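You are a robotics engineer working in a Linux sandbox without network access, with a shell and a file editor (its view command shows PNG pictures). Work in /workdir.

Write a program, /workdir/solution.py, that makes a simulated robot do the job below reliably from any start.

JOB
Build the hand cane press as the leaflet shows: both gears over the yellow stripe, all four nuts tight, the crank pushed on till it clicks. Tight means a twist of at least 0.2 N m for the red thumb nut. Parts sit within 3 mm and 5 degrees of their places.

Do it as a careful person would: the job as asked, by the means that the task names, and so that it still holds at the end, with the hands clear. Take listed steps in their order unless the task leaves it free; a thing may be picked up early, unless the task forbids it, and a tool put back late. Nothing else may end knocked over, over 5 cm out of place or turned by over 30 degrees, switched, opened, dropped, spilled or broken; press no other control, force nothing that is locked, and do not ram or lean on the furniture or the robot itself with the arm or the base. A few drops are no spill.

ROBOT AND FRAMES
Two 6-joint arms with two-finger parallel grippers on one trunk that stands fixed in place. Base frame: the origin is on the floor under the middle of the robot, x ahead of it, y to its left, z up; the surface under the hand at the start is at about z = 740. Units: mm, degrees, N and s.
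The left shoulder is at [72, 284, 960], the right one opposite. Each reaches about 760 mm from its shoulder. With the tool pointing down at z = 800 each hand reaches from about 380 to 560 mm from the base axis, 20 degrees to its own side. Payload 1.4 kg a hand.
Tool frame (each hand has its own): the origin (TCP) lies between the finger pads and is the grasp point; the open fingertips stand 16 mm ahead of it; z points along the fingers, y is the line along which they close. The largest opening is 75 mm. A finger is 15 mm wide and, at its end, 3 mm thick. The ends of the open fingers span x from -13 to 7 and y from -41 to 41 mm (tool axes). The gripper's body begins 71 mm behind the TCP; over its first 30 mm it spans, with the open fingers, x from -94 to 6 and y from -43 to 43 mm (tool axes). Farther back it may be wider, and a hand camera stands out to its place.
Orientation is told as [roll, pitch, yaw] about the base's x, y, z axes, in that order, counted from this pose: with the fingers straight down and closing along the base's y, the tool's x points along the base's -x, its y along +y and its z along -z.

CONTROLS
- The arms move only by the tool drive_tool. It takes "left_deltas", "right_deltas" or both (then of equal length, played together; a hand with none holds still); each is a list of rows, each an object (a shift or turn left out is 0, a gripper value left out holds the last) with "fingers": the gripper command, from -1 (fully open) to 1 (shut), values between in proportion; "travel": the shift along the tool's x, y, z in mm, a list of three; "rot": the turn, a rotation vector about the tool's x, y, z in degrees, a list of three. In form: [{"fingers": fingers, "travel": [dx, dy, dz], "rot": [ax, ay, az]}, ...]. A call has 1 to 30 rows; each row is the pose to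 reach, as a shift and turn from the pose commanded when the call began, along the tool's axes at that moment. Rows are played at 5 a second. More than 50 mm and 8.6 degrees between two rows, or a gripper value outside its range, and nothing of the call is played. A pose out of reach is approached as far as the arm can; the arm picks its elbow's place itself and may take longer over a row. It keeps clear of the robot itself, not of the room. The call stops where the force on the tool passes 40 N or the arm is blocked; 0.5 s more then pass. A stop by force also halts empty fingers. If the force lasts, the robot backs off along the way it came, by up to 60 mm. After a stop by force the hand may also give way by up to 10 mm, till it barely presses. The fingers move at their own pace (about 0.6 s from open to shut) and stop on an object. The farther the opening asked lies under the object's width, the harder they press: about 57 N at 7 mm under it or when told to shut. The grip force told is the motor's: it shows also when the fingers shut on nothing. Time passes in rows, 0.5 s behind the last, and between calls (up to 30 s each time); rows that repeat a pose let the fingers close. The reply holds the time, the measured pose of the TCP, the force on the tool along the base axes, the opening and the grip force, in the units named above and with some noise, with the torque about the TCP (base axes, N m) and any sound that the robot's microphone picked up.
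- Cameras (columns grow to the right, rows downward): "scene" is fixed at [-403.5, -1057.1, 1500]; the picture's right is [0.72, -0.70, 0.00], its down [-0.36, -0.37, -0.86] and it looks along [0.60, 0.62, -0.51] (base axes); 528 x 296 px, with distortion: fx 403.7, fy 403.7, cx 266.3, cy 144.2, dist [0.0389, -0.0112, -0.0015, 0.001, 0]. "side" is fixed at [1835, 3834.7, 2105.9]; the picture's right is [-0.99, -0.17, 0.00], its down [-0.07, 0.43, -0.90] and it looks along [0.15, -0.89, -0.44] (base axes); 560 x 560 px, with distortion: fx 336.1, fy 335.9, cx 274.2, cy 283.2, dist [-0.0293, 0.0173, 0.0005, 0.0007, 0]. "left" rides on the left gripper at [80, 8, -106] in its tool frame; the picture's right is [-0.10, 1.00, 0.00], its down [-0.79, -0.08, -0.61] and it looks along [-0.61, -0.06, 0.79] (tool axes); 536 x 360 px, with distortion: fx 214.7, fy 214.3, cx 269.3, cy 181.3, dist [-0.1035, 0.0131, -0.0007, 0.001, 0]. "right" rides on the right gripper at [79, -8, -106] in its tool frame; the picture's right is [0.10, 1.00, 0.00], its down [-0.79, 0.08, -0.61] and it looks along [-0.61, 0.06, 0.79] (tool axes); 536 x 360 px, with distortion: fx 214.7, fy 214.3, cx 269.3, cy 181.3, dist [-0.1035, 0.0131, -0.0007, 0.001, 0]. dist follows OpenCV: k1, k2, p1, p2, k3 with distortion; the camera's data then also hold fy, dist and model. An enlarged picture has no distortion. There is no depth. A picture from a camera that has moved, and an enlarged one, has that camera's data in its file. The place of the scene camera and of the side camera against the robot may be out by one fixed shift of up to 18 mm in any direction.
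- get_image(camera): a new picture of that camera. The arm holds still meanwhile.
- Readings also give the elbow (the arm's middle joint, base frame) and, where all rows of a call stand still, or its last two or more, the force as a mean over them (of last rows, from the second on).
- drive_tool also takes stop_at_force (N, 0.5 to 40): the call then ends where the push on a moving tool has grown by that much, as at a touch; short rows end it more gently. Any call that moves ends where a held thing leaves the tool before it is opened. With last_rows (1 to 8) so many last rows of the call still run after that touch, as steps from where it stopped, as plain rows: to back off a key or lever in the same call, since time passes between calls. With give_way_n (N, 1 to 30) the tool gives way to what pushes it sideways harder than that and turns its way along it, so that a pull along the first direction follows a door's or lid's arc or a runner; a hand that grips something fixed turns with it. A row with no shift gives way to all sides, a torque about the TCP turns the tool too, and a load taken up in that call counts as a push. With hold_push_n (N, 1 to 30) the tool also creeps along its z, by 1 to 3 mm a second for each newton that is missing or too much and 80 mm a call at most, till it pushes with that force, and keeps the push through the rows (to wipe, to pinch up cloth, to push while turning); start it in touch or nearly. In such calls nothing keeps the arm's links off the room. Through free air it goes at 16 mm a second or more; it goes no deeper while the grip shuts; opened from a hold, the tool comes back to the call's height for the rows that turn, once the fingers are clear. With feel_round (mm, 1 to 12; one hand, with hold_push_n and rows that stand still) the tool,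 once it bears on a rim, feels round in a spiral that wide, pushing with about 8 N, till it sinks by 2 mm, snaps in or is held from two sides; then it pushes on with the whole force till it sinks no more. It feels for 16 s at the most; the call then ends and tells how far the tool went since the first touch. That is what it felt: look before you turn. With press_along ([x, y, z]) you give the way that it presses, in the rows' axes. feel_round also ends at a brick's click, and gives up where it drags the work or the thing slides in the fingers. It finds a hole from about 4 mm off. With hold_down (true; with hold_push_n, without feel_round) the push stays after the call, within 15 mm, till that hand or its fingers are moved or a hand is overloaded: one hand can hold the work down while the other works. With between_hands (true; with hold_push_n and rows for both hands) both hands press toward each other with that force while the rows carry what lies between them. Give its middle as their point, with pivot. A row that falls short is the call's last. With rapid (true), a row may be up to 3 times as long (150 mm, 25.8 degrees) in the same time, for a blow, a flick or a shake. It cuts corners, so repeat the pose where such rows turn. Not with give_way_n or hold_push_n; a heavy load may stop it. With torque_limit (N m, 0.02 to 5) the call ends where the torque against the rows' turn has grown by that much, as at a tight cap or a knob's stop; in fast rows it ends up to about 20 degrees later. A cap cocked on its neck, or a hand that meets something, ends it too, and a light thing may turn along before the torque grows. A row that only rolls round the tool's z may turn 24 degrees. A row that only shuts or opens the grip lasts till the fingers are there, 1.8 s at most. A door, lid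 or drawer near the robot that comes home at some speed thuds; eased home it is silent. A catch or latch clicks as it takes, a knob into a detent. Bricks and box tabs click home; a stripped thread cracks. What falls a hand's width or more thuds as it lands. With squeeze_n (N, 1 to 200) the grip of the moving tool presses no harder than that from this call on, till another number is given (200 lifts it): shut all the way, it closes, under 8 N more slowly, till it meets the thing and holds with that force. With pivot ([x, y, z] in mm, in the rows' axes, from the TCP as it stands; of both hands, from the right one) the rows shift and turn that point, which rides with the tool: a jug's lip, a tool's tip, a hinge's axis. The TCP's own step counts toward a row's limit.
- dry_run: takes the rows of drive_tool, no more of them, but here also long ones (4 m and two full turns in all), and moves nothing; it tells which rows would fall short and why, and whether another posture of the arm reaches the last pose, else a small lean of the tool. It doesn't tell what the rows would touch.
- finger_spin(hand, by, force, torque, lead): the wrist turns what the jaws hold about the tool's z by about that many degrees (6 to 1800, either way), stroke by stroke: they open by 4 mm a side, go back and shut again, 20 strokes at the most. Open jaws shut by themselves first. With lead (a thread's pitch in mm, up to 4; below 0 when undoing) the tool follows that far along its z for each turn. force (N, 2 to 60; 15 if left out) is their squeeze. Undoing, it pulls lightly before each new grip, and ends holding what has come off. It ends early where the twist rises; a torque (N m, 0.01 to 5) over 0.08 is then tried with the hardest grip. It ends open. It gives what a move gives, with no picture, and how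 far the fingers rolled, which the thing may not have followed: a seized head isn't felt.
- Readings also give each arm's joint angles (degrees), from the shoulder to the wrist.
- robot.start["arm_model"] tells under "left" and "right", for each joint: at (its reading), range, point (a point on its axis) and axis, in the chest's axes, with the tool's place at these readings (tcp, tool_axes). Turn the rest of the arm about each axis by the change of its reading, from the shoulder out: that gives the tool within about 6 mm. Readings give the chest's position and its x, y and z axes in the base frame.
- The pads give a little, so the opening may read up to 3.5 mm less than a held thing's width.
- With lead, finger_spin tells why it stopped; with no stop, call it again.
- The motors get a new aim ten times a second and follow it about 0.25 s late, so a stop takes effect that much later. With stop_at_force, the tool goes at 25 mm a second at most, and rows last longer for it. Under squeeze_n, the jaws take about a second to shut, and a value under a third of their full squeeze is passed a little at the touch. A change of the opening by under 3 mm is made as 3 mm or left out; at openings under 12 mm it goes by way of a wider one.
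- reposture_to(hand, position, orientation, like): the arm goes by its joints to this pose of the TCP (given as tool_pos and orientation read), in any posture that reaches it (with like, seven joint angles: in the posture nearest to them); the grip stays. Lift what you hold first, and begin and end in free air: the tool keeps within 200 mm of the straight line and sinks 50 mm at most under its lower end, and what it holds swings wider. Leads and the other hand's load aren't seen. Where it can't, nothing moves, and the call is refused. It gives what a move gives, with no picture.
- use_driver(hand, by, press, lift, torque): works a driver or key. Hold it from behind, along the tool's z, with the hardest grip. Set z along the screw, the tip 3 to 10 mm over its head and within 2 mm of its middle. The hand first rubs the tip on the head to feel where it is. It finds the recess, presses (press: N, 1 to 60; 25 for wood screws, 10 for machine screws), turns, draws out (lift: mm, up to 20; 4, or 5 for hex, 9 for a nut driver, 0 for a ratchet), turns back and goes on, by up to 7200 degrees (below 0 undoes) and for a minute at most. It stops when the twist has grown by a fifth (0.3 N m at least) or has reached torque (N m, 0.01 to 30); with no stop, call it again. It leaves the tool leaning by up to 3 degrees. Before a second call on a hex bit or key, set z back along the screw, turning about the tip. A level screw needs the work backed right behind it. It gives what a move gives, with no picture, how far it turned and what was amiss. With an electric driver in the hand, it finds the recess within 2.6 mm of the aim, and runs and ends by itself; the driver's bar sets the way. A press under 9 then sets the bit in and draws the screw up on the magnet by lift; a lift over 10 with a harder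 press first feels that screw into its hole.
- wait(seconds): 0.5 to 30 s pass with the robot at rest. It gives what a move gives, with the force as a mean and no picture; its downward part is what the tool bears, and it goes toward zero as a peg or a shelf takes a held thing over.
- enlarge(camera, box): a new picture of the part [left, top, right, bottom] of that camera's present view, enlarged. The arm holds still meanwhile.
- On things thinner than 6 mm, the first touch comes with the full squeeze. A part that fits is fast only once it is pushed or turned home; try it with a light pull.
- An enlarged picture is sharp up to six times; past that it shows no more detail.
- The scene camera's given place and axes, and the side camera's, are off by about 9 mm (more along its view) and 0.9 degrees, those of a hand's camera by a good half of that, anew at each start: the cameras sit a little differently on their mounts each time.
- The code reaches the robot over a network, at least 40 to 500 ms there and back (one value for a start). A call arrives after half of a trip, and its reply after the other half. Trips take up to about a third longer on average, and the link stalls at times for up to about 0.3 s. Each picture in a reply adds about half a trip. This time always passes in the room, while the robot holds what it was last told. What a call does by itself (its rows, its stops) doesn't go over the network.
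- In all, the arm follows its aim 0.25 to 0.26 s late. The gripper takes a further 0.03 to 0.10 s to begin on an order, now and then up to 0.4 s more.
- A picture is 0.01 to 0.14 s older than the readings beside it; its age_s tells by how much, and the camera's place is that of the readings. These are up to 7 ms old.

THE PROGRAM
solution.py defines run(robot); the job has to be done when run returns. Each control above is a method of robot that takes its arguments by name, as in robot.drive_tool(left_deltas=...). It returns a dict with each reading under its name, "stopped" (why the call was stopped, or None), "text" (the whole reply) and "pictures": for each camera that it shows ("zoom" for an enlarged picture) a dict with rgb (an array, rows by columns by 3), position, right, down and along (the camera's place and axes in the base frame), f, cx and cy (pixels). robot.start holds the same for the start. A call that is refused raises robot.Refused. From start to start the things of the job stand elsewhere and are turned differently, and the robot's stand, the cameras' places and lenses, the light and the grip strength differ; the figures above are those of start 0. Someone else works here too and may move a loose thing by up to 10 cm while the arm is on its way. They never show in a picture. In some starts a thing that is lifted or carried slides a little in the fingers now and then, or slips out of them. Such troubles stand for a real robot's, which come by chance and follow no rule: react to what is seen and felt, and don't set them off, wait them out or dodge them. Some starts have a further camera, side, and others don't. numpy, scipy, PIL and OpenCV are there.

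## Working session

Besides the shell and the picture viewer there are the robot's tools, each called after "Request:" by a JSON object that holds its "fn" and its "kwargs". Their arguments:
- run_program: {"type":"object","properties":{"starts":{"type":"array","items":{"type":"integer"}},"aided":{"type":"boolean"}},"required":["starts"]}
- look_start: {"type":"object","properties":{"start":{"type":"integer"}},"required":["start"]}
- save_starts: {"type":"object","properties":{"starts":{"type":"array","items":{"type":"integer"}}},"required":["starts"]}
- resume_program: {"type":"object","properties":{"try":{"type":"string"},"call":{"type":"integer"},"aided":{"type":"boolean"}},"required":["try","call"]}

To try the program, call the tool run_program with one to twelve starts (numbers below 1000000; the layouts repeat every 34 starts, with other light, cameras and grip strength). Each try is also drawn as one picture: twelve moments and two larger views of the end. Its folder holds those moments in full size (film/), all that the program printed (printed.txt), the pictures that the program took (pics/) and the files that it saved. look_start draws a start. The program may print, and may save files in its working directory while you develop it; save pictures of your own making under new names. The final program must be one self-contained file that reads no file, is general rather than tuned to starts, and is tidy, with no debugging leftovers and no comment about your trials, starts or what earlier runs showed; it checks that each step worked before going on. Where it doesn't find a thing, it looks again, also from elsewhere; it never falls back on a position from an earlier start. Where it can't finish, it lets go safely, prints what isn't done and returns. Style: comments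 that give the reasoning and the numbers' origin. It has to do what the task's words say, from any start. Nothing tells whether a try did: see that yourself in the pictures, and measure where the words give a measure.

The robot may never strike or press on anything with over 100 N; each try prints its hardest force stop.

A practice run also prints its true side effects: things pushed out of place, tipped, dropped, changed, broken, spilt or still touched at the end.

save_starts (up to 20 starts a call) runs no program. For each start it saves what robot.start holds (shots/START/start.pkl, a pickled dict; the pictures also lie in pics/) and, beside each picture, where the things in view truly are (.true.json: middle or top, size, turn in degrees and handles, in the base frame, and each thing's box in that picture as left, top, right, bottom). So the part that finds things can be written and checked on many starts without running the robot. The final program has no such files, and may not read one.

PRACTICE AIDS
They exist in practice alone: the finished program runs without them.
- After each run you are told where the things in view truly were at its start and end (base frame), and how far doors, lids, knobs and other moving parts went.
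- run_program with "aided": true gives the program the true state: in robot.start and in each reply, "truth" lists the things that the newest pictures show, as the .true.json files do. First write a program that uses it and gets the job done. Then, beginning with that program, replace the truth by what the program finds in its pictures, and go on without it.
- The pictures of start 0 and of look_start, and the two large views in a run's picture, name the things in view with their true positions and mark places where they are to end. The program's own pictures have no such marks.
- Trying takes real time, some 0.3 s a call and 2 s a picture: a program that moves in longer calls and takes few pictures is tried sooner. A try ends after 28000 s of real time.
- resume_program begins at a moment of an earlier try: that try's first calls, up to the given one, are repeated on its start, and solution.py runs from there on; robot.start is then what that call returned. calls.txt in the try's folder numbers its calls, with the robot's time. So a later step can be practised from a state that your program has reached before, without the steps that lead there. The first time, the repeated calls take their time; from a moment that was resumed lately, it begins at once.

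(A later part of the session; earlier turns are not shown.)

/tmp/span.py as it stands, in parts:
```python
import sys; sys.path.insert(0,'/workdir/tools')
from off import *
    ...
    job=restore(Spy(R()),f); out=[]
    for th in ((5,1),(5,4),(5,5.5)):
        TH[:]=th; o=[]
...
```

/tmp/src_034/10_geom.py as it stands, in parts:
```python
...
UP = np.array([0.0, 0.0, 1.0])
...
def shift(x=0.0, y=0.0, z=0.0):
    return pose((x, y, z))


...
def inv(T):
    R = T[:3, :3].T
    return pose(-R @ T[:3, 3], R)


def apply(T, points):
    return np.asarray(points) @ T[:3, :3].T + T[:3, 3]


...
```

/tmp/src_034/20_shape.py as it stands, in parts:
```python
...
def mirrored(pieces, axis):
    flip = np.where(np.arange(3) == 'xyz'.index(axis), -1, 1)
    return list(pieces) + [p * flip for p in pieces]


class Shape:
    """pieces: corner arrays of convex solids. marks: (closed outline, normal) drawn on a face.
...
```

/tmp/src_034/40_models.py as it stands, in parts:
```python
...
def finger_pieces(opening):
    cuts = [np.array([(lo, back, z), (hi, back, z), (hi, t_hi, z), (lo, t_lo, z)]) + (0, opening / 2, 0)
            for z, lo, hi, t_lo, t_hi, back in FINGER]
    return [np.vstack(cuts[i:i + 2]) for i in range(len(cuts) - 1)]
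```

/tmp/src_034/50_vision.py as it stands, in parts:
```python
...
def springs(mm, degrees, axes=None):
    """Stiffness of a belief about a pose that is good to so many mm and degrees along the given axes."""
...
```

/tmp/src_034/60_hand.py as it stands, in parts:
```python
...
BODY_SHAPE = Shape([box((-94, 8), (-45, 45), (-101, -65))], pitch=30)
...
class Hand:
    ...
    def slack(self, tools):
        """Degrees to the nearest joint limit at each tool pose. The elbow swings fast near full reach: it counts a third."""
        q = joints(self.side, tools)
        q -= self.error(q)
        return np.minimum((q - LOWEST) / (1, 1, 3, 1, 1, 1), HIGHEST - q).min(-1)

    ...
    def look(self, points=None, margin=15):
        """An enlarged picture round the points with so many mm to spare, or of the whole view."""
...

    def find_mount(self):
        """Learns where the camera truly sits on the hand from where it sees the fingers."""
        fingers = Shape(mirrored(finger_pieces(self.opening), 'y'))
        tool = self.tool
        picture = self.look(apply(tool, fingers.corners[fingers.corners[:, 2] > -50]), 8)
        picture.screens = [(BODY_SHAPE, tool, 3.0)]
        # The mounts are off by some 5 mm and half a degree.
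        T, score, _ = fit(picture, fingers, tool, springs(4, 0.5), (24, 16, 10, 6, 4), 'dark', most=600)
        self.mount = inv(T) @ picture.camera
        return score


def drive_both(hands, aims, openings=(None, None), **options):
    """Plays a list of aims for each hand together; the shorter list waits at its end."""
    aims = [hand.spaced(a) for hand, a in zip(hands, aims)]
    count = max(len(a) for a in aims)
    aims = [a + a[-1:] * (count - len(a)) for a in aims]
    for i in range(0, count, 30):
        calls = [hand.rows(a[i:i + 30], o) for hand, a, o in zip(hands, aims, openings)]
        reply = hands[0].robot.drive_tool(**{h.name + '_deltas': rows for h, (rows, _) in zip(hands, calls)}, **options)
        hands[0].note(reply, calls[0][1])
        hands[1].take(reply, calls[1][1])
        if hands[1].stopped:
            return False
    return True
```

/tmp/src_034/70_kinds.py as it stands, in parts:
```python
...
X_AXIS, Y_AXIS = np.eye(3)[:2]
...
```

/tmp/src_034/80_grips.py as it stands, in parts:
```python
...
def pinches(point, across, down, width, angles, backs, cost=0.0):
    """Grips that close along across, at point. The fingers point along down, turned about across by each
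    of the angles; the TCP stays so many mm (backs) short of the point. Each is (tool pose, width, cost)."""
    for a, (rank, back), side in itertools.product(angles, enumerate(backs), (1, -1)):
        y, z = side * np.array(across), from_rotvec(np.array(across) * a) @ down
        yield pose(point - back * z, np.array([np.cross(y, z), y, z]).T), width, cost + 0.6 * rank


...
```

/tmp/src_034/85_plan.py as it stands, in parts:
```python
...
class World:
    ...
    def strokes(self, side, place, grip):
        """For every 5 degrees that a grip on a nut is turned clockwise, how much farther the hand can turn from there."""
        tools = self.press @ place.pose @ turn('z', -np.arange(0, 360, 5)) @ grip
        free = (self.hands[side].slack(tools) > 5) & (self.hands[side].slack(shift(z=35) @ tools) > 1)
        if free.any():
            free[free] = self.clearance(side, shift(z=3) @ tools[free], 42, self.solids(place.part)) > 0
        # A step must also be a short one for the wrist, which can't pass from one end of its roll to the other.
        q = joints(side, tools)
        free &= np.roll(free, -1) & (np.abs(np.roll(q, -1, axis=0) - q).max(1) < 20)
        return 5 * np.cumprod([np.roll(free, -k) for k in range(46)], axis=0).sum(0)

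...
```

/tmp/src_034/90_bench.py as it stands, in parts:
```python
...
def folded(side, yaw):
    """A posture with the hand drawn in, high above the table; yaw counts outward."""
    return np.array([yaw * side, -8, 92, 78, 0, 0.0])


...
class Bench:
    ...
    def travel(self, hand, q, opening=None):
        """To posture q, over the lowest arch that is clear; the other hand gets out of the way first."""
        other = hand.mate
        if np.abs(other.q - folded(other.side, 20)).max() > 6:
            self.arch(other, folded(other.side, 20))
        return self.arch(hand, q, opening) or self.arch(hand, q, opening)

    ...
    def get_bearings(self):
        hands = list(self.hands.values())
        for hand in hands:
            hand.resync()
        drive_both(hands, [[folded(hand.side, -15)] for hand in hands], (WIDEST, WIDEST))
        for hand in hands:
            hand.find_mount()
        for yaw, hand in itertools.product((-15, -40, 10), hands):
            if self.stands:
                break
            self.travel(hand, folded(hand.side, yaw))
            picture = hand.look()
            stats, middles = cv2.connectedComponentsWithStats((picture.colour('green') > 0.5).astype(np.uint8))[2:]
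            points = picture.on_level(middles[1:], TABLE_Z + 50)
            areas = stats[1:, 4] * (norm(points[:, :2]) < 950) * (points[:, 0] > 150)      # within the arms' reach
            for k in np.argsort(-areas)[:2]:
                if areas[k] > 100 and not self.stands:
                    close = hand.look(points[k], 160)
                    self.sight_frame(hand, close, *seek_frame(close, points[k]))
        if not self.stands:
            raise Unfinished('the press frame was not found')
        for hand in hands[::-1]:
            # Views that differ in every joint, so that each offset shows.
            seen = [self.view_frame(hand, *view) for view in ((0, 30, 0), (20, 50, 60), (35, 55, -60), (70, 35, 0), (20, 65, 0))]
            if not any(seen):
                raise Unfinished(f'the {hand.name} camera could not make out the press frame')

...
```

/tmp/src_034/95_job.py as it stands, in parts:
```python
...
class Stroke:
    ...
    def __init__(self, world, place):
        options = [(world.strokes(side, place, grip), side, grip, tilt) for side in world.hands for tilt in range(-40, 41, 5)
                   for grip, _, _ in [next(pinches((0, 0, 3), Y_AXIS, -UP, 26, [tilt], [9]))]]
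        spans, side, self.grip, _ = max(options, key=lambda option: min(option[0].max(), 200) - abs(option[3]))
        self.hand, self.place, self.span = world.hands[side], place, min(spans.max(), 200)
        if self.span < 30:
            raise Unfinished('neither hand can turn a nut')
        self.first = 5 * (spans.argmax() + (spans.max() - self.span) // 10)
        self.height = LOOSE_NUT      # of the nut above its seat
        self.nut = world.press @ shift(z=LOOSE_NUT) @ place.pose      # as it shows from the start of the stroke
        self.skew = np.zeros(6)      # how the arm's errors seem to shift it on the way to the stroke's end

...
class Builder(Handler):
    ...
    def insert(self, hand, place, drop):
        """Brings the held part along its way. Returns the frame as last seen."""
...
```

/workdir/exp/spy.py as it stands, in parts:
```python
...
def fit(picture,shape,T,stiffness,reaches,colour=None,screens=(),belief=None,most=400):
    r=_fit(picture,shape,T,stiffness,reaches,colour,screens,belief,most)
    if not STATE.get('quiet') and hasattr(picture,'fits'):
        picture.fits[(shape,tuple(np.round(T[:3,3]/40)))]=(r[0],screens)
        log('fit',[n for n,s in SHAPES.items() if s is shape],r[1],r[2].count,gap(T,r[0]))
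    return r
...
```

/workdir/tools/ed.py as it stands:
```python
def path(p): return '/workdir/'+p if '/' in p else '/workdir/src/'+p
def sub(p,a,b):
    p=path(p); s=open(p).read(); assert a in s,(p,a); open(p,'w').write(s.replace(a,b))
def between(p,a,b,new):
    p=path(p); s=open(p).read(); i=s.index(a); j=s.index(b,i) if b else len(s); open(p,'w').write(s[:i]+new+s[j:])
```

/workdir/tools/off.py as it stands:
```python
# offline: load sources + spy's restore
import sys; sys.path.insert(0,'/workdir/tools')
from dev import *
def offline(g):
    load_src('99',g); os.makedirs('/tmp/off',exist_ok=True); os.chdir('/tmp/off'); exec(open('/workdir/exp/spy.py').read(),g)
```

```bash
cd /workdir && cat > /tmp/e3.py <<'EOF'
import sys; sys.path.insert(0,'/workdir/tools')
from ed import *
between('60_hand.py','    def find_mount(self):','def drive_both','''    def find_mount(self):
        """Learns where the camera truly sits on the hand from where it sees the fingers. False if that is in doubt."""
        fingers = Shape(mirrored(finger_pieces(self.opening), 'y'))
        self.mount, tool = self.told_mount, self.tool
        picture = self.look(apply(tool, fingers.corners[fingers.corners[:, 2] > -50]), 8)
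        picture.screens = [(BODY_SHAPE, tool, 3.0)]
        # The mounts are off by some 5 mm and half a degree. From a single start the fit may stick on the wrong edges.
        T = max([fit(picture, fingers, tool @ shift(*off), springs(5, 0.5), (24, 16, 10, 6, 4), 'dark', (), tool, 600)
                 for off in itertools.product((-7, 0, 7), repeat=3)], key=lambda found: found[1])[0]
        self.mount = inv(T) @ picture.camera
        # A true fit meets two thirds of the edges or more.
        return fit(picture, fingers, T, springs(0.3, 0.05), (4,), most=600)[1] > 0.63


''')
sub('90_bench.py','''            hand.find_mount()
''','''            if not hand.find_mount():      # once more, before another background
                self.travel(hand, folded(hand.side, 10))
                hand.find_mount()
''')
sub('85_plan.py','''        free = (self.hands[side].slack(tools) > 5) & (self.hands[side].slack(shift(z=35) @ tools) > 1)
''','''        # The hand comes from above. Up there, with the arm nearly straight, the wrist can stay 15 degrees short of its aim.
        free = (self.hands[side].slack(tools) > 5) & (self.hands[side].slack(shift(z=35) @ tools) > 5.5)
''')
sub('95_job.py','pinches((0, 0, 3), Y_AXIS, -UP, 26, [tilt], [9])','pinches((0, 0, 2), Y_AXIS, -UP, 26, [tilt], [9])')
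sub('exp/spy.py',"""        picture.fits[(shape,tuple(np.round(T[:3,3]/40)))]=(r[0],screens)
""","""        if most==600 and len(reaches)>1: return r
        picture.fits[(shape,tuple(np.round(T[:3,3]/40)))]=(r[0],screens)
""")
EOF
python3 /tmp/e3.py && sed -i 's/for th in ((5,1),(5,4),(5,5.5))/for th in ((5,5.5),)/' /tmp/span.py && timeout 500 python3 /tmp/span.py; awk '$1>=403 && $1<=475' runs/034_start66/log.txt | grep -E "MISHAP|sight|fit \['frame|NUT|arch|review_frame ->" | sed -E 's/ +/ /g' | cut -c1-170 | head -70
```

```text
029_start35 [438.  32.] 145R40 145L25 155R20 200L 5
029_start36 [437.  91.] 140L40 165L20 155L25 200L 0
029_start37 [437. 134.] 145L30 165L10 165L20 200L 0
029_start38 [444.  32.] 145R40 145L25 155R15 200L 5
029_start39 [451.  49.] 135R40 150L35 155R35 200L 5
029_start43 [438.  51.] 135R35 165L15 155R25 200L 0
029_start44 [438.  77.] 135L40 160L30 145L25 200L 5
029_start46 [438.   2.] 145R35 150L30 165R15 200L 5
029_start55 [433. 202.] 165L10 200L 5 200L 0 200L 0
030_start34 [ 427. -241.] 200R 0 160R20 200R 0 200R 5
030_start54 [436. 140.] 145L25 200L 5 200L 5 200L 0
030_start56 [437.  81.] 140L40 160L10 155L25 200L 0
030_start57 [435.  22.] 145R40 155L30 165R20 200L 5
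030_start58 [436.  96.] 140L30 200L 5 165L15 200L 0
030_start59 [441. 140.] 145L35 180L 5 165L15 200L 0
030_start60 [434.  16.] 145R35 150L35 160R10 165L15
030_start61 [434. 129.] 145L35 155L20 155L15 200L 5
030_start62 [439. 188.] 155L20 200L 5 200L 5 200L 0
030_start63 [443. 142.] 150L35 200L 5 200L 5 200L 0
034_start58 [436.  98.] 145L35 200L 5 165L15 200L 0
034_start64 [440.  94.] 140L35 200L 5 160L20 200L 0
034_start65 [439.  -3.] 145R30 150L30 200R 5 200L 5
034_start66 [445.  28.] 140R35 150L30 165R10 200L 5
034_start67 [439.  97.] 140L40 180L 5 155L20 200L 0
034_start75 [435.  21.] 145R35 150L25 180R10 200L 5
 404 right arch [-20. -8. 92. 78. 0. 0.] miss [-5.4 0.7 7.1 -0.1 0.4 -0.1] dq [-0.11, -0.19, -1.61, 2.18, 0.24, -0.04]
 405 left arch [-42.3 10.1 87.1 66.1 -6.7 -21.3] miss [ 0.6 -1.2 -3.5 -0.2 -0.2 0.4] dq [-0.1, -0.04, 0.87, -1.04, -0.17, -0.44]
 406 fit ['frame'] 0.82 928 [-0.3 0.7 2.5 -0.3 0.1 -0.3]
 406 fit ['frame'] 0.77 887 [ 0.5 0.2 -1.5 0.3 -0.2 0.2]
 407 left arch [-23.2 4.5 96.6 60.1 13.5 34.5] miss [-1.8 -0.6 -0.8 0. -0. -0.1] dq [-0.23, -0.35, 0.57, -0.28, -0.06, -0.1]
 408 fit ['frame'] 0.79 1007 [-0.7 -1.8 2.9 -0.8 -0.2 0.2]
 408 fit ['frame'] 0.72 966 [-0.2 -0.4 -1.1 0.1 0.2 -0.2]
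 409 left arch [20. -8. 92. 78. 0. 0.] miss [ 0.4 1.9 2.1 0.1 -0. 0.3] dq [0.3, 0.3, -0.76, 0.37, -0.1, 0.03]
 410 right arch [49. 23.1 69. 72. 8.6 27.8] miss [ 0.7 -3.6 -0.3 -0.2 0.1 -0.2] dq [-0.41, -0.4, 0.63, -0.07, -0.05, -0.24]
 411 fit ['frame'] 0.79 860 [-0.3 0.6 1.9 -0.3 0.3 0.1]
 411 fit ['frame'] 0.70 868 [ 0.4 0.1 -1.4 0.1 -0.3 -0. ]
 412 right arch [ 33.8 12.1 86.8 60.2 -9.9 -24.3] miss [-0.5 -0.6 -1.7 0.1 0.1 0.1] dq [-0.1, -0.16, 0.58, -0.37, -0.19, -0.1]
 413 fit ['frame'] 0.73 869 [ 1.2 0.6 0.2 0.8 -0.5 -0.1]
 413 fit ['frame'] 0.63 866 [-1.2 -1.8 0.2 -0.6 0.4 0.1]
 413 review_frame -> None
 414 right arch [ 25.6 54.1 30.8 90.8 -34.8 -82.5] miss [30.5 28.2 19.6 7.8 -8.4 -0.4] dq [0.35, -2.02, 1.67, -11.61, -3.19, 1.69]
 414 sight right T[440.1 31.9 740. ] 2.50
 415 fit ['frame'] 0.12 657 [-4.4 5. -2.1 -0.2 0.2 0.8]
 415 fit ['frame'] 0.31 587 [ 8.8 -6.5 11.7 -1.9 -3.1 -2.7]
 415 fit ['frame'] 0.18 534 [ 0.4 1.4 -3.7 -0.4 -0.6 0. ]
 415 fit ['frame'] 0.22 818 [ -3.1 11.1 -13.5 2.6 -1. -3.3]
 415 fit ['frame'] 0.15 785 [ 1.7 -2. -0.2 -0.3 -0.6 -0.2]
 415 fit ['frame'] 0.29 529 [ 10.4 -14.3 10.3 -5.9 -3.7 -1.5]
 415 fit ['frame'] 0.18 487 [ 1. 1.4 -0.2 0.2 -0.7 -0.5]
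 415 MISHAP the frame is not where it was
 416 right arch [-20. -8. 92. 78. 0. 0.] miss [-2.5 1.7 1.1 -0.3 0.1 -0.6] dq [0.45, -0.51, 0.17, 0.37, 0.64, 0.87]
 417 left arch [-42.3 10.1 87.1 66.1 -6.7 -21.3] miss [ 0.8 -0.3 -1.6 -0.2 -0.3 0. ] dq [0.0, -0.19, 0.64, -0.79, -0.11, -0.0]
 418 fit ['frame'] 0.81 951 [-2.7 -4.6 2.3 -0.3 0.1 -0.2]
 418 fit ['frame'] 0.77 889 [ 0.6 0.1 -1.7 0.3 -0.2 0.2]
 419 left arch [-23.3 4.6 96.6 60.1 13.5 34.5] miss [-0.8 -0.6 -0.9 -0.3 -0.3 -0.2] dq [-0.09, -0.46, 0.77, -0.69, 0.13, 0.07]
 420 fit ['frame'] 0.78 1000 [-1. -1.4 2.5 -0.8 -0.2 0.1]
 420 fit ['frame'] 0.72 954 [-0.1 -0.5 -1.4 0.1 0.3 -0.1]
 421 left arch [20. -8. 92. 78. 0. 0.] miss [-1.9 -0.2 0.9 0. 0. 0.1] dq [0.06, -0.31, 0.03, 0.28, -0.06, -0.06]
 422 right arch [49. 23. 69.1 72. 8.6 27.8] miss [-0.4 -0.4 -2.2 0.1 -0.2 -0.4] dq [0.06, -0.38, 1.08, -0.76, 0.21, 0.46]
 423 fit ['frame'] 0.79 857 [-0.2 0.1 1.8 -0.2 0.3 0. ]
 423 fit ['frame'] 0.71 854 [ 0.1 0. -0.9 0.1 -0.3 -0.1]
 424 right arch [ 33.8 12.1 86.9 60.2 -9.9 -24.4] miss [-1.2 0.5 -2.5 0.2 0.1 0. ] dq [0.09, -0.25, 0.89, -0.71, -0.13, 0.14]
 425 fit ['frame'] 0.72 877 [ 1.4 1.3 -0.5 1.1 -0.5 -0.1]
 425 fit ['frame'] 0.60 869 [-1.1 -2.6 0.6 -0.9 0.2 0.1]
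 425 review_frame -> None
 426 right arch [ 25.6 53.8 31.5 90.4 -34.8 -82.4] miss [34.7 16.1 14.5 4.9 -9.4 0. ] dq [-0.18, -1.15, 0.24, -9.56, -0.41, -0.14]
 426 sight right T[440. 31.6 740. ] 2.50
 427 fit ['frame'] 0.11 698 [ 3.6 1.2 1.5 0.1 -0.4 -0.2]
 427 fit ['frame'] 0.35 728 [ 1.4 0.7 14. 4.3 1.2 -2.6]
 427 fit ['frame'] 0.25 599 [-0.1 -0.6 1.8 -0.3 -1. -0.2]
 427 fit ['frame'] 0.26 867 [ -3.4 12.2 -11.6 2.4 -2.2 3.7]
 427 fit ['frame'] 0.15 832 [-1.3 3.1 -0.6 0.5 0. -0.3]
 427 fit ['frame'] 0.32 959 [-5.9 -0.6 14.6 8.7 6.4 4.5]
 427 fit ['frame'] 0.23 703 [-0.2 -0.1 3.2 1.5 0.5 0.4]
 427 MISHAP the frame is not where it was
 428 right arch [-20. -8. 92. 78. 0. 0.] miss [-0.7 0.9 1.2 -0. -0.1 0.1] dq [0.11, -0.2, -0.12, 0.21, -0.02, 0.05]
 429 left arch [-42.4 10.1 87.1 66.1 -6.8 -21.4] miss [-2.1 0.3 -3.5 0.1 -0. 0.2] dq [-0.24, -0.42, 1.29, -0.77, -0.2, -0.42]
 430 fit ['frame'] 0.82 926 [-0. 0.7 2.2 -0.4 -0.2 -0.2]
 430 fit ['frame'] 0.77 886 [ 0.5 0.2 -1.4 0.4 -0. 0.2]
 431 left arch [-23.3 4.6 96.6 60. 13.5 34.4] miss [-0.8 1.9 -1.3 -0.2 -0.1 -0.1] dq [0.37, -0.5, 0.88, -0.49, 0.32, 0.43]
 432 fit ['frame'] 0.78 991 [-0.9 -0.9 2.8 -0.7 -0.1 0.2]
 432 fit ['frame'] 0.73 964 [ 0. -0.7 -1.7 0.1 0.2 -0.2]
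 433 left arch [20. -8. 92. 78. 0. 0.] miss [-1.2 -1. 2. 0.1 -0.1 0.1] dq [-0.17, -0.25, -0.26, 0.42, -0.15, -0.22]
 434 right arch [48.9 23. 69.2 72. 8.6 27.7] miss [ 2.6 -0.4 0. -0. -0. -0.3] dq [-0.3, 0.34, -0.49, 0.13, 0.05, 0.01]
 435 fit ['frame'] 0.79 836 [ 0.4 0.3 0.9 -0.4 0.2 -0. ]
 435 fit ['frame'] 0.72 855 [ 0.2 0.1 -1. 0.1 -0.2 -0. ]
 436 right arch [ 33.7 12.1 86.9 60.2 -10. -24.4] miss [ 2. -1.1 0.2 -0. 0. -0. ] dq [-0.33, 0.31, -0.44, 0.24, -0.11, -0.32]
 437 fit ['frame'] 0.74 859 [ 0.9 1.2 0.3 1. -0.5 -0.1]
 437 fit ['frame'] 0.62 858 [-1. -2.1 0.2 -0.7 0.3 -0. ]
 437 review_frame -> None
 438 right arch [ 25.6 53.7 31.5 90.4 -34.8 -82.4] miss [24.8 23.5 16.5 6.5 -7.3 -0.4] dq [0.36, -2.71, 3.14, -10.72, -2.53, 1.5]
 438 sight right T[440.2 31.4 740. ] 2.50
 439 fit ['frame'] 0.12 625 [ 1.6 1.1 -1.9 0. -0.1 0.4]
 439 fit ['frame'] 0.47 676 [ 2.3 -7.1 17.2 0.6 -3.6 -2.1]
 439 fit ['frame'] 0.60 605 [-0.8 4.1 -4.4 1.4 -0.8 -1.7]
```

```bash
cd /workdir && ls src tools exp && cat tools/build.sh && time python3 tools/fake.py 2>&1 | tail -20
```

```text
exp:
base.py
e1.py
e2.py
e3.py
e4.py
e5.py
force.py
insp.pkl
m1.py
n1.py
o.py
pics024.pkl
r0.py
r1.py
r2.py
r3.py
r4.py
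spy.py

src:
00_head.py
10_geom.py
20_shape.py
30_kin.py
40_models.py
50_vision.py
60_hand.py
70_kinds.py
75_find.py
80_grips.py
85_plan.py
90_bench.py
92_handle.py
95_job.py

tools:
boss_test.py
build.sh
caught.py
dev.py
ed.py
fake.py
fr.py
held.py
hold_test.py
insp.py
kin.py
lg.sh
mkheld.py
mkinsp.py
mont.py
nutrel.py
nutrel2.py
nutstat.py
off.py
ov.py
ovs.py
partsP.py
pat.py
pk.py
placestat.py
plan_all.py
plan_test.py
pm.py
screwstat.py
snags.py
sum.py
survey_test.py
tile.py
truth.py
vis.py
#!/bin/bash
# usage: build.sh UPTO extra.py
cd /workdir; : > solution.py
for f in src/*.py; do n=$(basename $f); [[ ${n:0:2} > $1 ]] || cat $f >> solution.py; done
shift; for f in "$@"; do cat $f >> solution.py; done
python3 -m py_compile solution.py
0 0 195 95 5 | 1 0 242 143 5 | 2 0 296 210 7 | 2 1 347 270 10 | 3 0 402 329 12 | 4 0 439 370 13 | 4 1 477 413 14 | 5 0 544 486 17 | 6 0 571 517 18 | 6 1 600 550 18 | 7 0 634 587 19 | 7 1 665 622 19 | 8 0 824 835 21 | 8 1 971 1030 22 | 8 2 1108 1234 23 | 8 3 1253 1429 26 | 9 0 1278 1459 27 | 10 0 1329 1521 30 | []
RSS 381.924
real	0m30.114s
user	0m29.033s
sys	0m0.861s
```

```bash
cd /workdir && cat src/95_job*
```

```text
# ----------------------------------------------------------------------------
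# Building the press
# ----------------------------------------------------------------------------
PITCH = 1.25         # of the studs' thread (M8)
LOOSE_NUT = 8.5      # a nut slips down to this height above its seat before the thread begins
TIGHT = 0.45         # N m: the 0.2 that is asked, up to 0.2 that the wrist's friction adds to the reading, and a margin
# Where to try again after a snag, in mm: along the camera's line of sight, which it judges worst; across it;
# and at the part's rim, by swinging it between the pads and by twisting it about its way.
PECKS = ((0, 0, 0, 0), (2, 0, 0, 0), (-2, 0, 0, 0), (0, 1.5, 0, 0), (0, -1.5, 0, 0), (0, 0, 3, 0), (0, 0, -3, 0), (4, 0, 0, 0),
         (-4, 0, 0, 0), (0, 0, 0, 2.5), (0, 0, 0, -2.5), (2, 3, 0, 0), (-2, -3, 0, 0), (-2, 3, 0, 0), (2, -3, 0, 0))


class Stroke:
    """How a nut is turned: by the hand, and with the tilt, that give the longest stroke."""

    def __init__(self, world, place):
        options = [(world.strokes(side, place, grip), side, grip, tilt) for side in world.hands for tilt in range(-40, 41, 5)
                   for grip, _, _ in [next(pinches((0, 0, 2), Y_AXIS, -UP, 26, [tilt], [9]))]]
        spans, side, self.grip, _ = max(options, key=lambda option: min(option[0].max(), 200) - abs(option[3]))
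        self.hand, self.place, self.span = world.hands[side], place, min(spans.max(), 200)
        if self.span < 30:
            raise Unfinished('neither hand can turn a nut')
        self.first = 5 * (spans.argmax() + (spans.max() - self.span) // 10)
        self.height = LOOSE_NUT      # of the nut above its seat
        self.nut = world.press @ shift(z=LOOSE_NUT) @ place.pose      # as it shows from the start of the stroke
        self.skew = np.zeros(6)      # how the arm's errors seem to shift it on the way to the stroke's end

    def nut_at(self, share):
        return nudge(self.nut, share * self.skew)

    def tool(self, share, above=0):
        return shift(z=above) @ self.nut_at(share) @ turn('z', -self.first - share * self.span) @ self.grip

    def aims(self, start, end, pace, above=0):
        """From one share of the stroke to another, at so many degrees a row."""
        shares = np.linspace(start, end, int(abs(end - start) * self.span / pace) + 2)
        return list(joints(self.hand.side, np.array([self.tool(share, above) for share in shares])))

    def count(self, share):
        """Notes that the nut has been turned by this share of a stroke."""
        turns = share * self.span / 360
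        self.place.turns += turns
        self.height, self.nut = self.height - PITCH * turns, shift(z=-PITCH * turns) @ self.nut


class Builder(Handler):
    def __init__(self, robot):
        super().__init__(robot)
        self.steps, self.frame_moved, self.doubts = leaflet(), False, []

    def end_costs(self, kind, press=None):
        """For each side, what each grip on a kind of part costs for fitting it in any of its open places."""
        places = [place for step in self.steps for place in step if place.kind is kind and place.part is None]
        return {side: np.min([self.world.place_costs(side, place, self.world.press if press is None else press)[0]
                              for place in places], axis=0) for side in self.hands}

    def fetch(self, places):
        """Gets a part into a hand, in a grip that suits one of the places.

        Returns the hand, that place and how far above it the hand must let go.
        """
        world, kind = self.world, places[0].kind
        plans = {side: np.array([world.place_costs(side, place, world.press) for place in places]) for side in self.hands}
        ends = {side: plan[:, 0].min(0) for side, plan in plans.items()}
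        if min(cost.min() for cost in ends.values()) == np.inf:
            raise Unfinished(f'neither hand can reach the place of the {kind.name}')
        for _ in range(10):
            loose = [p for p in world.parts if p.kind is kind and not p.fitted]
            if not loose:
                if not self.note_parts(self.tour()) and not self.note_parts(self.tour(again=True)):
                    break
                continue
            later = {side: ends[side].min(1) + kind.grip_costs for side in ends}
            direct = {(p, side): (world.pick_costs(side, p, later[side])[0].min(1) + later[side]).min()
                      for p in loose for side in ends}
            part, side = min(direct, key=direct.get)
            # A second grip after a stop on the way is better than one poor grip.
            if direct[part, side] > 15 and any(self.move(p, ends, worth=direct[part, side] - 2) for p in loose):
                continue
            if direct[part, side] < np.inf:
                grip = self.take(part, side, ends[side])
                if grip:
                    costs, drops = plans[side][:, :, grip[0], grip[1]].T
                    return self.hands[side], places[costs.argmin()], drops[costs.argmin()]
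            elif not any(self.unblock(p, self.end_costs) for p in loose):
                world.parts.remove(part)      # it may have been mistaken
                self.search(part.middle)
        raise Unfinished(f'no {kind.name} could be taken up')

    def sight(self, hand, press, mm=5):
        """Where the frame is seen from here, which is all that counts. It is expected within so many mm."""
        picture = hand.look(apply(press, FRAME.corners), 5)
        if hand.part:
            picture.screens.append((hand.part.kind.shape, hand.tool @ hand.held, 1.5))
        T, score, edges = self.fit_frame(picture, press, mm, (14, 9, 6, 4, 3))
        if edges.count < (150 if score < self.FRAME_MET else 50):
            return press      # the hand or its load hides too much of it
        if score < self.FRAME_MET:
            turned = np.array([press @ turn('z', a) for a in range(-24, 25, 4)])
            for start in guesses(picture, FRAME, 'green', turned, 0.5, 3, 0.04):
                other, rival, _ = self.fit_frame(picture, self.fit_frame(picture, start, 20, (24, 16, 10))[0], 5, (9, 6, 4, 3))
                if rival > score + 0.04:
                    T, score = other, rival
        # Up to about 13 mm and 3 degrees, the arm's own errors explain a difference.
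        moved = gap(self.world.press, T)
        moved = max(norm(moved[:2]) / 13, abs(moved[5]) / 3)
        self.frame_moved |= score < 0.42 or moved > 1
        if score < 0.42 or moved > 2:
            raise Mishap('the frame is not where it was')
        return T

    def line_up(self, hand, place, T, press):
        """Brings the held part to pose T (press axes) by sight. Returns the frame as seen."""
        for _ in range(4):
            press = self.sight(hand, press, 2.5)
            if not self.check_hold(hand, press) and hand.opening < 4:
                raise Mishap('the fingers are empty')
            self.check_way(hand, place)
            tool = press @ T @ inv(hand.held)
            step = gap(hand.tool, tool)
            near = norm(step[:3]) < 5 and norm(step[3:]) < 2.5
            if not near and not hand.glide(tool, 10):
                raise Mishap('the hand ran into something')
            hand.settle(tool, 1.2, 1 + 2 * near)
            if near:
                break
        return press

    def advance(self, hand, start, end):
        """Takes the held part from one pose to another, in stages so short that a snag does no harm."""
        way = unit(end[:3, 3] - start[:3, 3])
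        for T in line(start, end, 11, 6):
            if not hand.glide(T @ inv(hand.held), 4):
                return False
            for force in (2, 4, None):
                if gap(hand.tool @ hand.held, T)[:3] @ way < 3.5:
                    break
                if force is None:
                    return False
                hand.rattle(T @ inv(hand.held), force * way)
        return hand.part.kind not in (NUT, CRANK) or self.caught(hand, way)

    def caught(self, hand, way):
        """Whether a nut has come over its stud, or the crank over its shaft: it then can't be swayed aside."""
        hand.rattle(hand.tool, 3 * way)
        tool, stands = hand.tool, []
        for y in (8, -8, 0):
            hand.rattle(tool @ shift(y=y), np.zeros(3), (1.5, -1.5, 1, -1, 0))
            stands.append(apply(inv(tool), hand.tool[:3, 3])[1])
        return np.ptp(stands) < 10

    def check_way(self, hand, place):
        """How far above its place the part must be let go, as it lies in the fingers now."""
        cost, drop = self.world.place_costs(hand.side, place, self.world.press, hand)
        if cost == np.inf:
            raise Mishap(f'the {place.kind.name} has slid too far in the fingers')
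        return drop.item()

    def insert(self, hand, place, drop):
        """Brings the held part along its way. Returns the frame as last seen."""
        world, kind = self.world, place.kind
        self.check_way(hand, place)
        if not self.travel(hand, joints(hand.side, world.press @ place.way[0] @ inv(hand.held))):
            raise Mishap('the arm was stopped on its way')
        press = self.sight(hand, world.press)
        self.check_hold(hand, press)
        drop = max(drop, self.check_way(hand, place))
        # A nut slips 6 mm on to its stud before the thread begins; the crank's catch is some way down its socket.
        short = {NUT: shift(z=LOOSE_NUT - 1), CRANK: shift(x=9), STRAINER: shift(z=2)}.get(kind, shift(z=drop))
        corners = [*place.way, short @ place.pose]
        for k, (here, there) in enumerate(zip(corners, corners[1:])):
            hand.retreat.append(press @ here @ inv(hand.held))
            if k < min(place.stations):
                hand.glide(press @ there @ inv(hand.held), 8)
                continue
            way, tool = unit(there[:3, 3] - here[:3, 3]), inv(press) @ hand.tool
            across = unit(np.cross(way, apply(tool, hand.mount[:3, 3]) - here[:3, 3]))
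            for peck in PECKS:
                aside = np.r_[np.dot(peck[:2], [np.cross(way, across), across]),
                              np.degrees(np.dot(peck[2:], [tool[:3, 1], way])) / max(kind.shape.radius, 30)]
                press = self.line_up(hand, place, nudge(here, aside), press)
                if self.advance(hand, press @ nudge(here, aside), press @ nudge(there, aside)):
                    break
                if kind in BLOCKS and gap(press @ place.pose, hand.tool @ hand.held)[2] < place.drop + 3:
                    break      # it is well between the posts; the hand has come down on them
                hand.glide(press @ here @ inv(hand.held), 8)
            else:
                raise Mishap(f'the {kind.name} would not go in')
        return press

    def bed(self, hand, place, press):
        """Presses the held part down lightly and rocks it sideways, so that it finds the bottom of its seat."""
        tool, swing = press @ place.pose @ inv(hand.held), 6 if place.kind is PAN else 4      # the pan may ride on a rail
        hand.weight, hand.push = 0.0, -3 * UP
        rocks = [nudge(tool, np.r_[swing * k * press[:3, 1], 0, 0, 0]) for k in (0, 1, 1, -1, -1, 0.5, -0.5, 0)]
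        hand.play([q + k * SHAKE for q, k in zip(joints(hand.side, np.array(rocks)), FADING)])

    def push_on(self, hand, place, press):
        """Pushes the crank along the shaft, harder each time, till it clicks."""
        tool = press @ shift(x=3) @ place.pose @ inv(hand.held)
        for force in range(6, 39, 4):
            hand.rattle(tool, -force * press[:3, 0], (0, 1.5, -1.5, 1.5, -1.5, 0))
            if hand.clicked:
                return hand.rattle(tool, -force * press[:3, 0], (0, 1, -1, 0))      # to be sure that it is quite home
        raise Mishap('the crank did not click')

    def put_in(self, places):
        """Fetches a part, puts it in one of the places and leaves it there. Returns the hand and that place."""
        hand, place, drop = self.fetch(places)
        part, kind, hand.clicked = hand.part, place.kind, False
        press = self.insert(hand, place, drop)
        if kind is CRANK:
            self.push_on(hand, place, press)
        elif kind in BLOCKS:      # pushed outward, they leave the rollers 2 mm of room at each end instead of none
            hand.rattle(hand.tool, 1.5 * np.sign(place.pose[0, 3]) * press[:3, 0])
        elif kind is STRAINER:      # no seat centres it, so it is let go just above the pan's floor
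            hand.settle(press @ shift(z=2) @ place.pose @ inv(hand.held), 0.8)
        elif kind is not NUT:
            self.bed(hand, place, press)
        self.let_go(hand, 3)
        part.fitted, part.pose, place.part = True, place.pose, part
        if kind is CRANK:
            hand.retreat = [hand.tool @ shift(z=-50)]
        else:
            hand.retreat = [T for T in hand.retreat if T[2, 3] > hand.tool[2, 3] + 20] + [lifted(hand.tool, 20)]
        hand.back_out()
        return hand, place

    def undo(self, place, T=None):
        """Counts a place as empty again. Its part is loose at T (press axes), or lost."""
        part, place.part, place.turns = place.part, None, 0.0
        if T is None:
            self.world.parts.remove(part)
        else:
            part.fitted, part.pose = False, self.world.press @ T
        return part

    def check_place(self, hand, place):
        """Looks whether a part sits in its place, from other sides too if it is hidden or seems not to."""
        world, kind, astray = self.world, place.kind, []
        middle = apply(world.press @ place.pose, kind.shape.middle)
        front = np.degrees(np.arctan2(world.press[1, 1], world.press[0, 1]))
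        for view in (None, (45, 45), (0, 35), (75, 50)):
            q = view and self.viewpoint(hand, middle, 230, front - view[0] * hand.side, view[1], 0, 22)
            if view and (q is None or not self.travel(hand, q, WIDEST)):
                continue
            press = self.sight(hand, world.press)
            picture, screens = hand.look(apply(press @ place.pose, kind.shape.probes), 15), world.screens(place.part, press)
            score, share, T = best_fit(picture, kind, [press @ place.pose], springs(2.5, 2.5), 4, screens)
            if score < FAIR_FIT:      # it may hang higher up
                higher = [press @ shift(z=z) @ place.pose for z in (5, 10, 16)]
                score, share, T = best_fit(picture, kind, higher, springs(3, 5), 4, screens)
            if score > FAIR_FIT and share > 0.25:
                off = gap(place.pose, inv(press) @ T)
                if norm(off[:3]) < 2.8 and norm(off[3:]) < 4.5:
                    return
                astray.append(inv(press) @ T)
        if len(astray) > 1 and norm(astray[0][:3, 3] - astray[-1][:3, 3]) < 3:
            self.undo(place, astray[-1])
            raise Mishap(f'the {kind.name} sits askew')
        # If it doesn't lie beside the press either, it can only be in there.
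        part = self.undo(place)
        if self.search(world.press[:3, 3]):
            raise Mishap(f'the {kind.name} has fallen out')
        world.parts.append(part)
        place.part = part
        self.doubts.append(kind.name)

    # -- nuts --------------------------------------------------------------------
    def see_nut(self, stroke, end):
        """Looks from the start (0) or the end (1) of the stroke where the nut is, and how far above its seat."""
        hand, place, expected = stroke.hand, stroke.place, stroke.nut_at(end)
        seat = self.sight(hand, expected @ inv(place.pose) @ shift(z=-stroke.height), 2.5) @ place.pose
        picture = hand.look(apply(expected, NUT.shape.probes), 16)
        nut = seat @ shift(z=stroke.height)
        starts = [nut, expected] + guesses(picture, NUT.shape, NUT.colour, expected[None], 1.0, 1, 0.06)
        score, _, T = best_fit(picture, NUT, starts, springs(6, 2), 4)
        if score > FAIR_FIT:
            # Along the line of sight the frame's place and the nut's agree least, so that way counts little.
            ray, up = unit(T[:3, 3] - picture.eye), seat[:3, 2]
            weights = up - 0.96 * (up @ ray) * ray
            nut[:3, 3], stroke.height = T[:3, 3], weights @ (T - seat)[:3, 3] / (weights @ up)
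        elif max(sample(picture.colour(NUT.colour), picture.project(apply(T, NUT.shape.skin))[0][None]).mean()
                 for T in starts) < 0.25:      # a nut that merely leans on the stud's tip fits badly, but its red shows
            self.undo(place)
            raise Mishap('a nut has come off its stud')
        if end:
            stroke.skew = gap(stroke.nut, nut)
        else:
            stroke.nut = nut

    @staticmethod
    def come_down(stroke):
        """Near its limits the wrist stays short of its aim; without a halt just above the nut, a finger would land on it."""
        stroke.hand.settle(stroke.tool(0, 18), 3, 2)
        stroke.hand.glide(stroke.tool(0), 8)

    def grip_nut(self, stroke):
        """Takes the nut at the start of a stroke, with a grip so light that it would slip before it strained the thread."""
        hand = stroke.hand
        for _ in range(4):
            hand.settle(stroke.tool(0), 3, 2, FADING[2:])
            hand.grip(0, 18)
            if 22.5 < hand.opening < 28:
                return
            hand.grip(42)
            hand.glide(shift(z=25) @ hand.tool, 10)
            self.see_nut(stroke, 0)
            self.come_down(stroke)
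        self.frame_moved = True
        raise Mishap('the fingers missed the nut on its stud')

    def tighten(self, hand, path, stud):
        """Turns a seated nut slowly with a hard grip, then by small steps; False if it still turns on."""
        hand.grip(0, 45)
        if hand.play(path, torque_limit=0.3):
            return False
        # The wrist yields about 6 degrees for each N m. Only at rest is the reading sure.
        for lead in np.arange(3, 6, 0.25):
            hand.play([joints(hand.side, stud @ turn('z', -lead) @ inv(stud) @ hand.tool)] * 3)
            if hand.reading('ft_torque')[2] > TIGHT:
                return True
        return False

    def screw_down(self, place):
        """Runs a nut down stroke by stroke and tightens it."""
        stroke = Stroke(self.world, place)
        hand, span, blocked = stroke.hand, stroke.span, 0      # blocked: how many strokes in a row the twist has ended
        if not self.travel(hand, stroke.aims(0, 0, 20, 27)[0], 42):
            raise Mishap('the arm was stopped on its way')
        for end in (0, 1):
            self.see_nut(stroke, end)
            hand.play(hand.led(stroke.aims(end, 1 - end, 8, 27)))
        try:
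            self.come_down(stroke)
            for n in range(int(14 * 360 / span)):      # it takes 7 turns
                if n % 4 == 0 or stroke.height < 2.5 or blocked:
                    self.see_nut(stroke, 0)
                self.grip_nut(stroke)
                # The height may be seen 4 mm too great or more, so repeated stops and the turns made count too.
                seated = blocked and stroke.height < 3 * min(blocked, 2) or blocked > 2 and place.turns > 5
                near = blocked or place.turns > 5.8 or stroke.height < 1.2 + PITCH * span / 360
                if seated and self.tighten(hand, stroke.aims(0, min(0.5, 50 / span), 1.7), stroke.nut):
                    return
                hand.push = -4 * UP * (n < 2)      # till the thread has caught, the hand could lift the nut off
                path = stroke.aims(0, 1, 5 if near else 14)
                free = seated or hand.play(path, torque_limit=0.15 if near else 0.3, rapid=not near)
                turned = np.argmin(norm(np.array(path) - hand.q)) / (len(path) - 1)
                stroke.count(turned)
                blocked, hand.push = 0 if free else blocked + 1, np.zeros(3)
                if n < 2 or seated:
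                    hand.relax()
                hand.grip(42)
                if n == 0 and free:
                    self.see_nut(stroke, 1)
                back = hand.led(stroke.aims(turned, 0, 20))
                hand.play(back + back[-1:], rapid=True)
            raise Mishap('a nut does not get tight')
        finally:
            hand.relax()
            hand.grip(42)
            hand.glide(shift(z=30) @ hand.tool, 10)

    # -- the whole job -------------------------------------------------------------
    def fit_one(self, places):
        """Fits one more part of a step, or finishes the one that is in its place already."""
        begun = [(self.hands[-1], place) for place in places if place.part and not place.done]
        hand, place = begun[0] if begun else self.put_in([place for place in places if not place.part])
        if place.kind is NUT:
            self.screw_down(place)
        elif place.kind is not CRANK:      # its click has told that
            self.check_place(hand, place)
        place.done = True

    def attempt(self, step, *arguments):
        """Does a step; after a mishap, gets the hands clear and empty and tries again."""
        for n in range(7):
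            try:
                self.empty_hands()
                if self.frame_moved or n == 3:
                    self.review_frame()
                    self.frame_moved = False
                    self.draw_near(self.end_costs, 45)
                return step(*arguments)
            except (Mishap, self.robot.Refused) as mishap:
                trouble = str(mishap)
        raise Unfinished(trouble)

    def left_to_do(self):
        return [step[0].kind.name for step in self.steps for _ in range(step[0].kind.count - sum(place.done for place in step))]

    def build(self):
        self.get_bearings()
        self.survey()
        self.attempt(self.draw_near, self.end_costs)
        for step in self.steps:
            for _ in range(step[0].kind.count):
                self.attempt(self.fit_one, step)

    def stand_clear(self):
        """Leaves the hands empty and drawn in, high above the table."""
        for _ in range(2):
            with contextlib.suppress(Mishap, Unfinished, self.robot.Refused):
                self.empty_hands()
        for hand in self.hands.values():
            with contextlib.suppress(Mishap, self.robot.Refused):
                self.arch(hand, folded(hand.side, 20))


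def run(robot):
    builder = Builder(robot)
    try:
        builder.build()
    except (Unfinished, Mishap, robot.Refused) as trouble:
        print(f'Stopped, as {trouble}. Not done: {", ".join(builder.left_to_do())}.')
    builder.stand_clear()
    if builder.doubts:
        print(f'Put in, but not clearly seen in place: {", ".join(builder.doubts)}.')
```

```bash
cd /workdir && tools/build.sh 99 && rm -rf /tmp/src_035 && cp -r src /tmp/src_035 && cp solution.py /tmp/solution_035.py && wc solution.py && awk 'length>130' solution.py | wc -l && grep -n "print(\|open(\|pickle\|truth" solution.py
```

```text
  2568  18484 142500 solution.py
0
2565:        print(f'Stopped, as {trouble}. Not done: {", ".join(builder.left_to_do())}.')
2568:        print(f'Put in, but not clearly seen in place: {", ".join(builder.doubts)}.')
```

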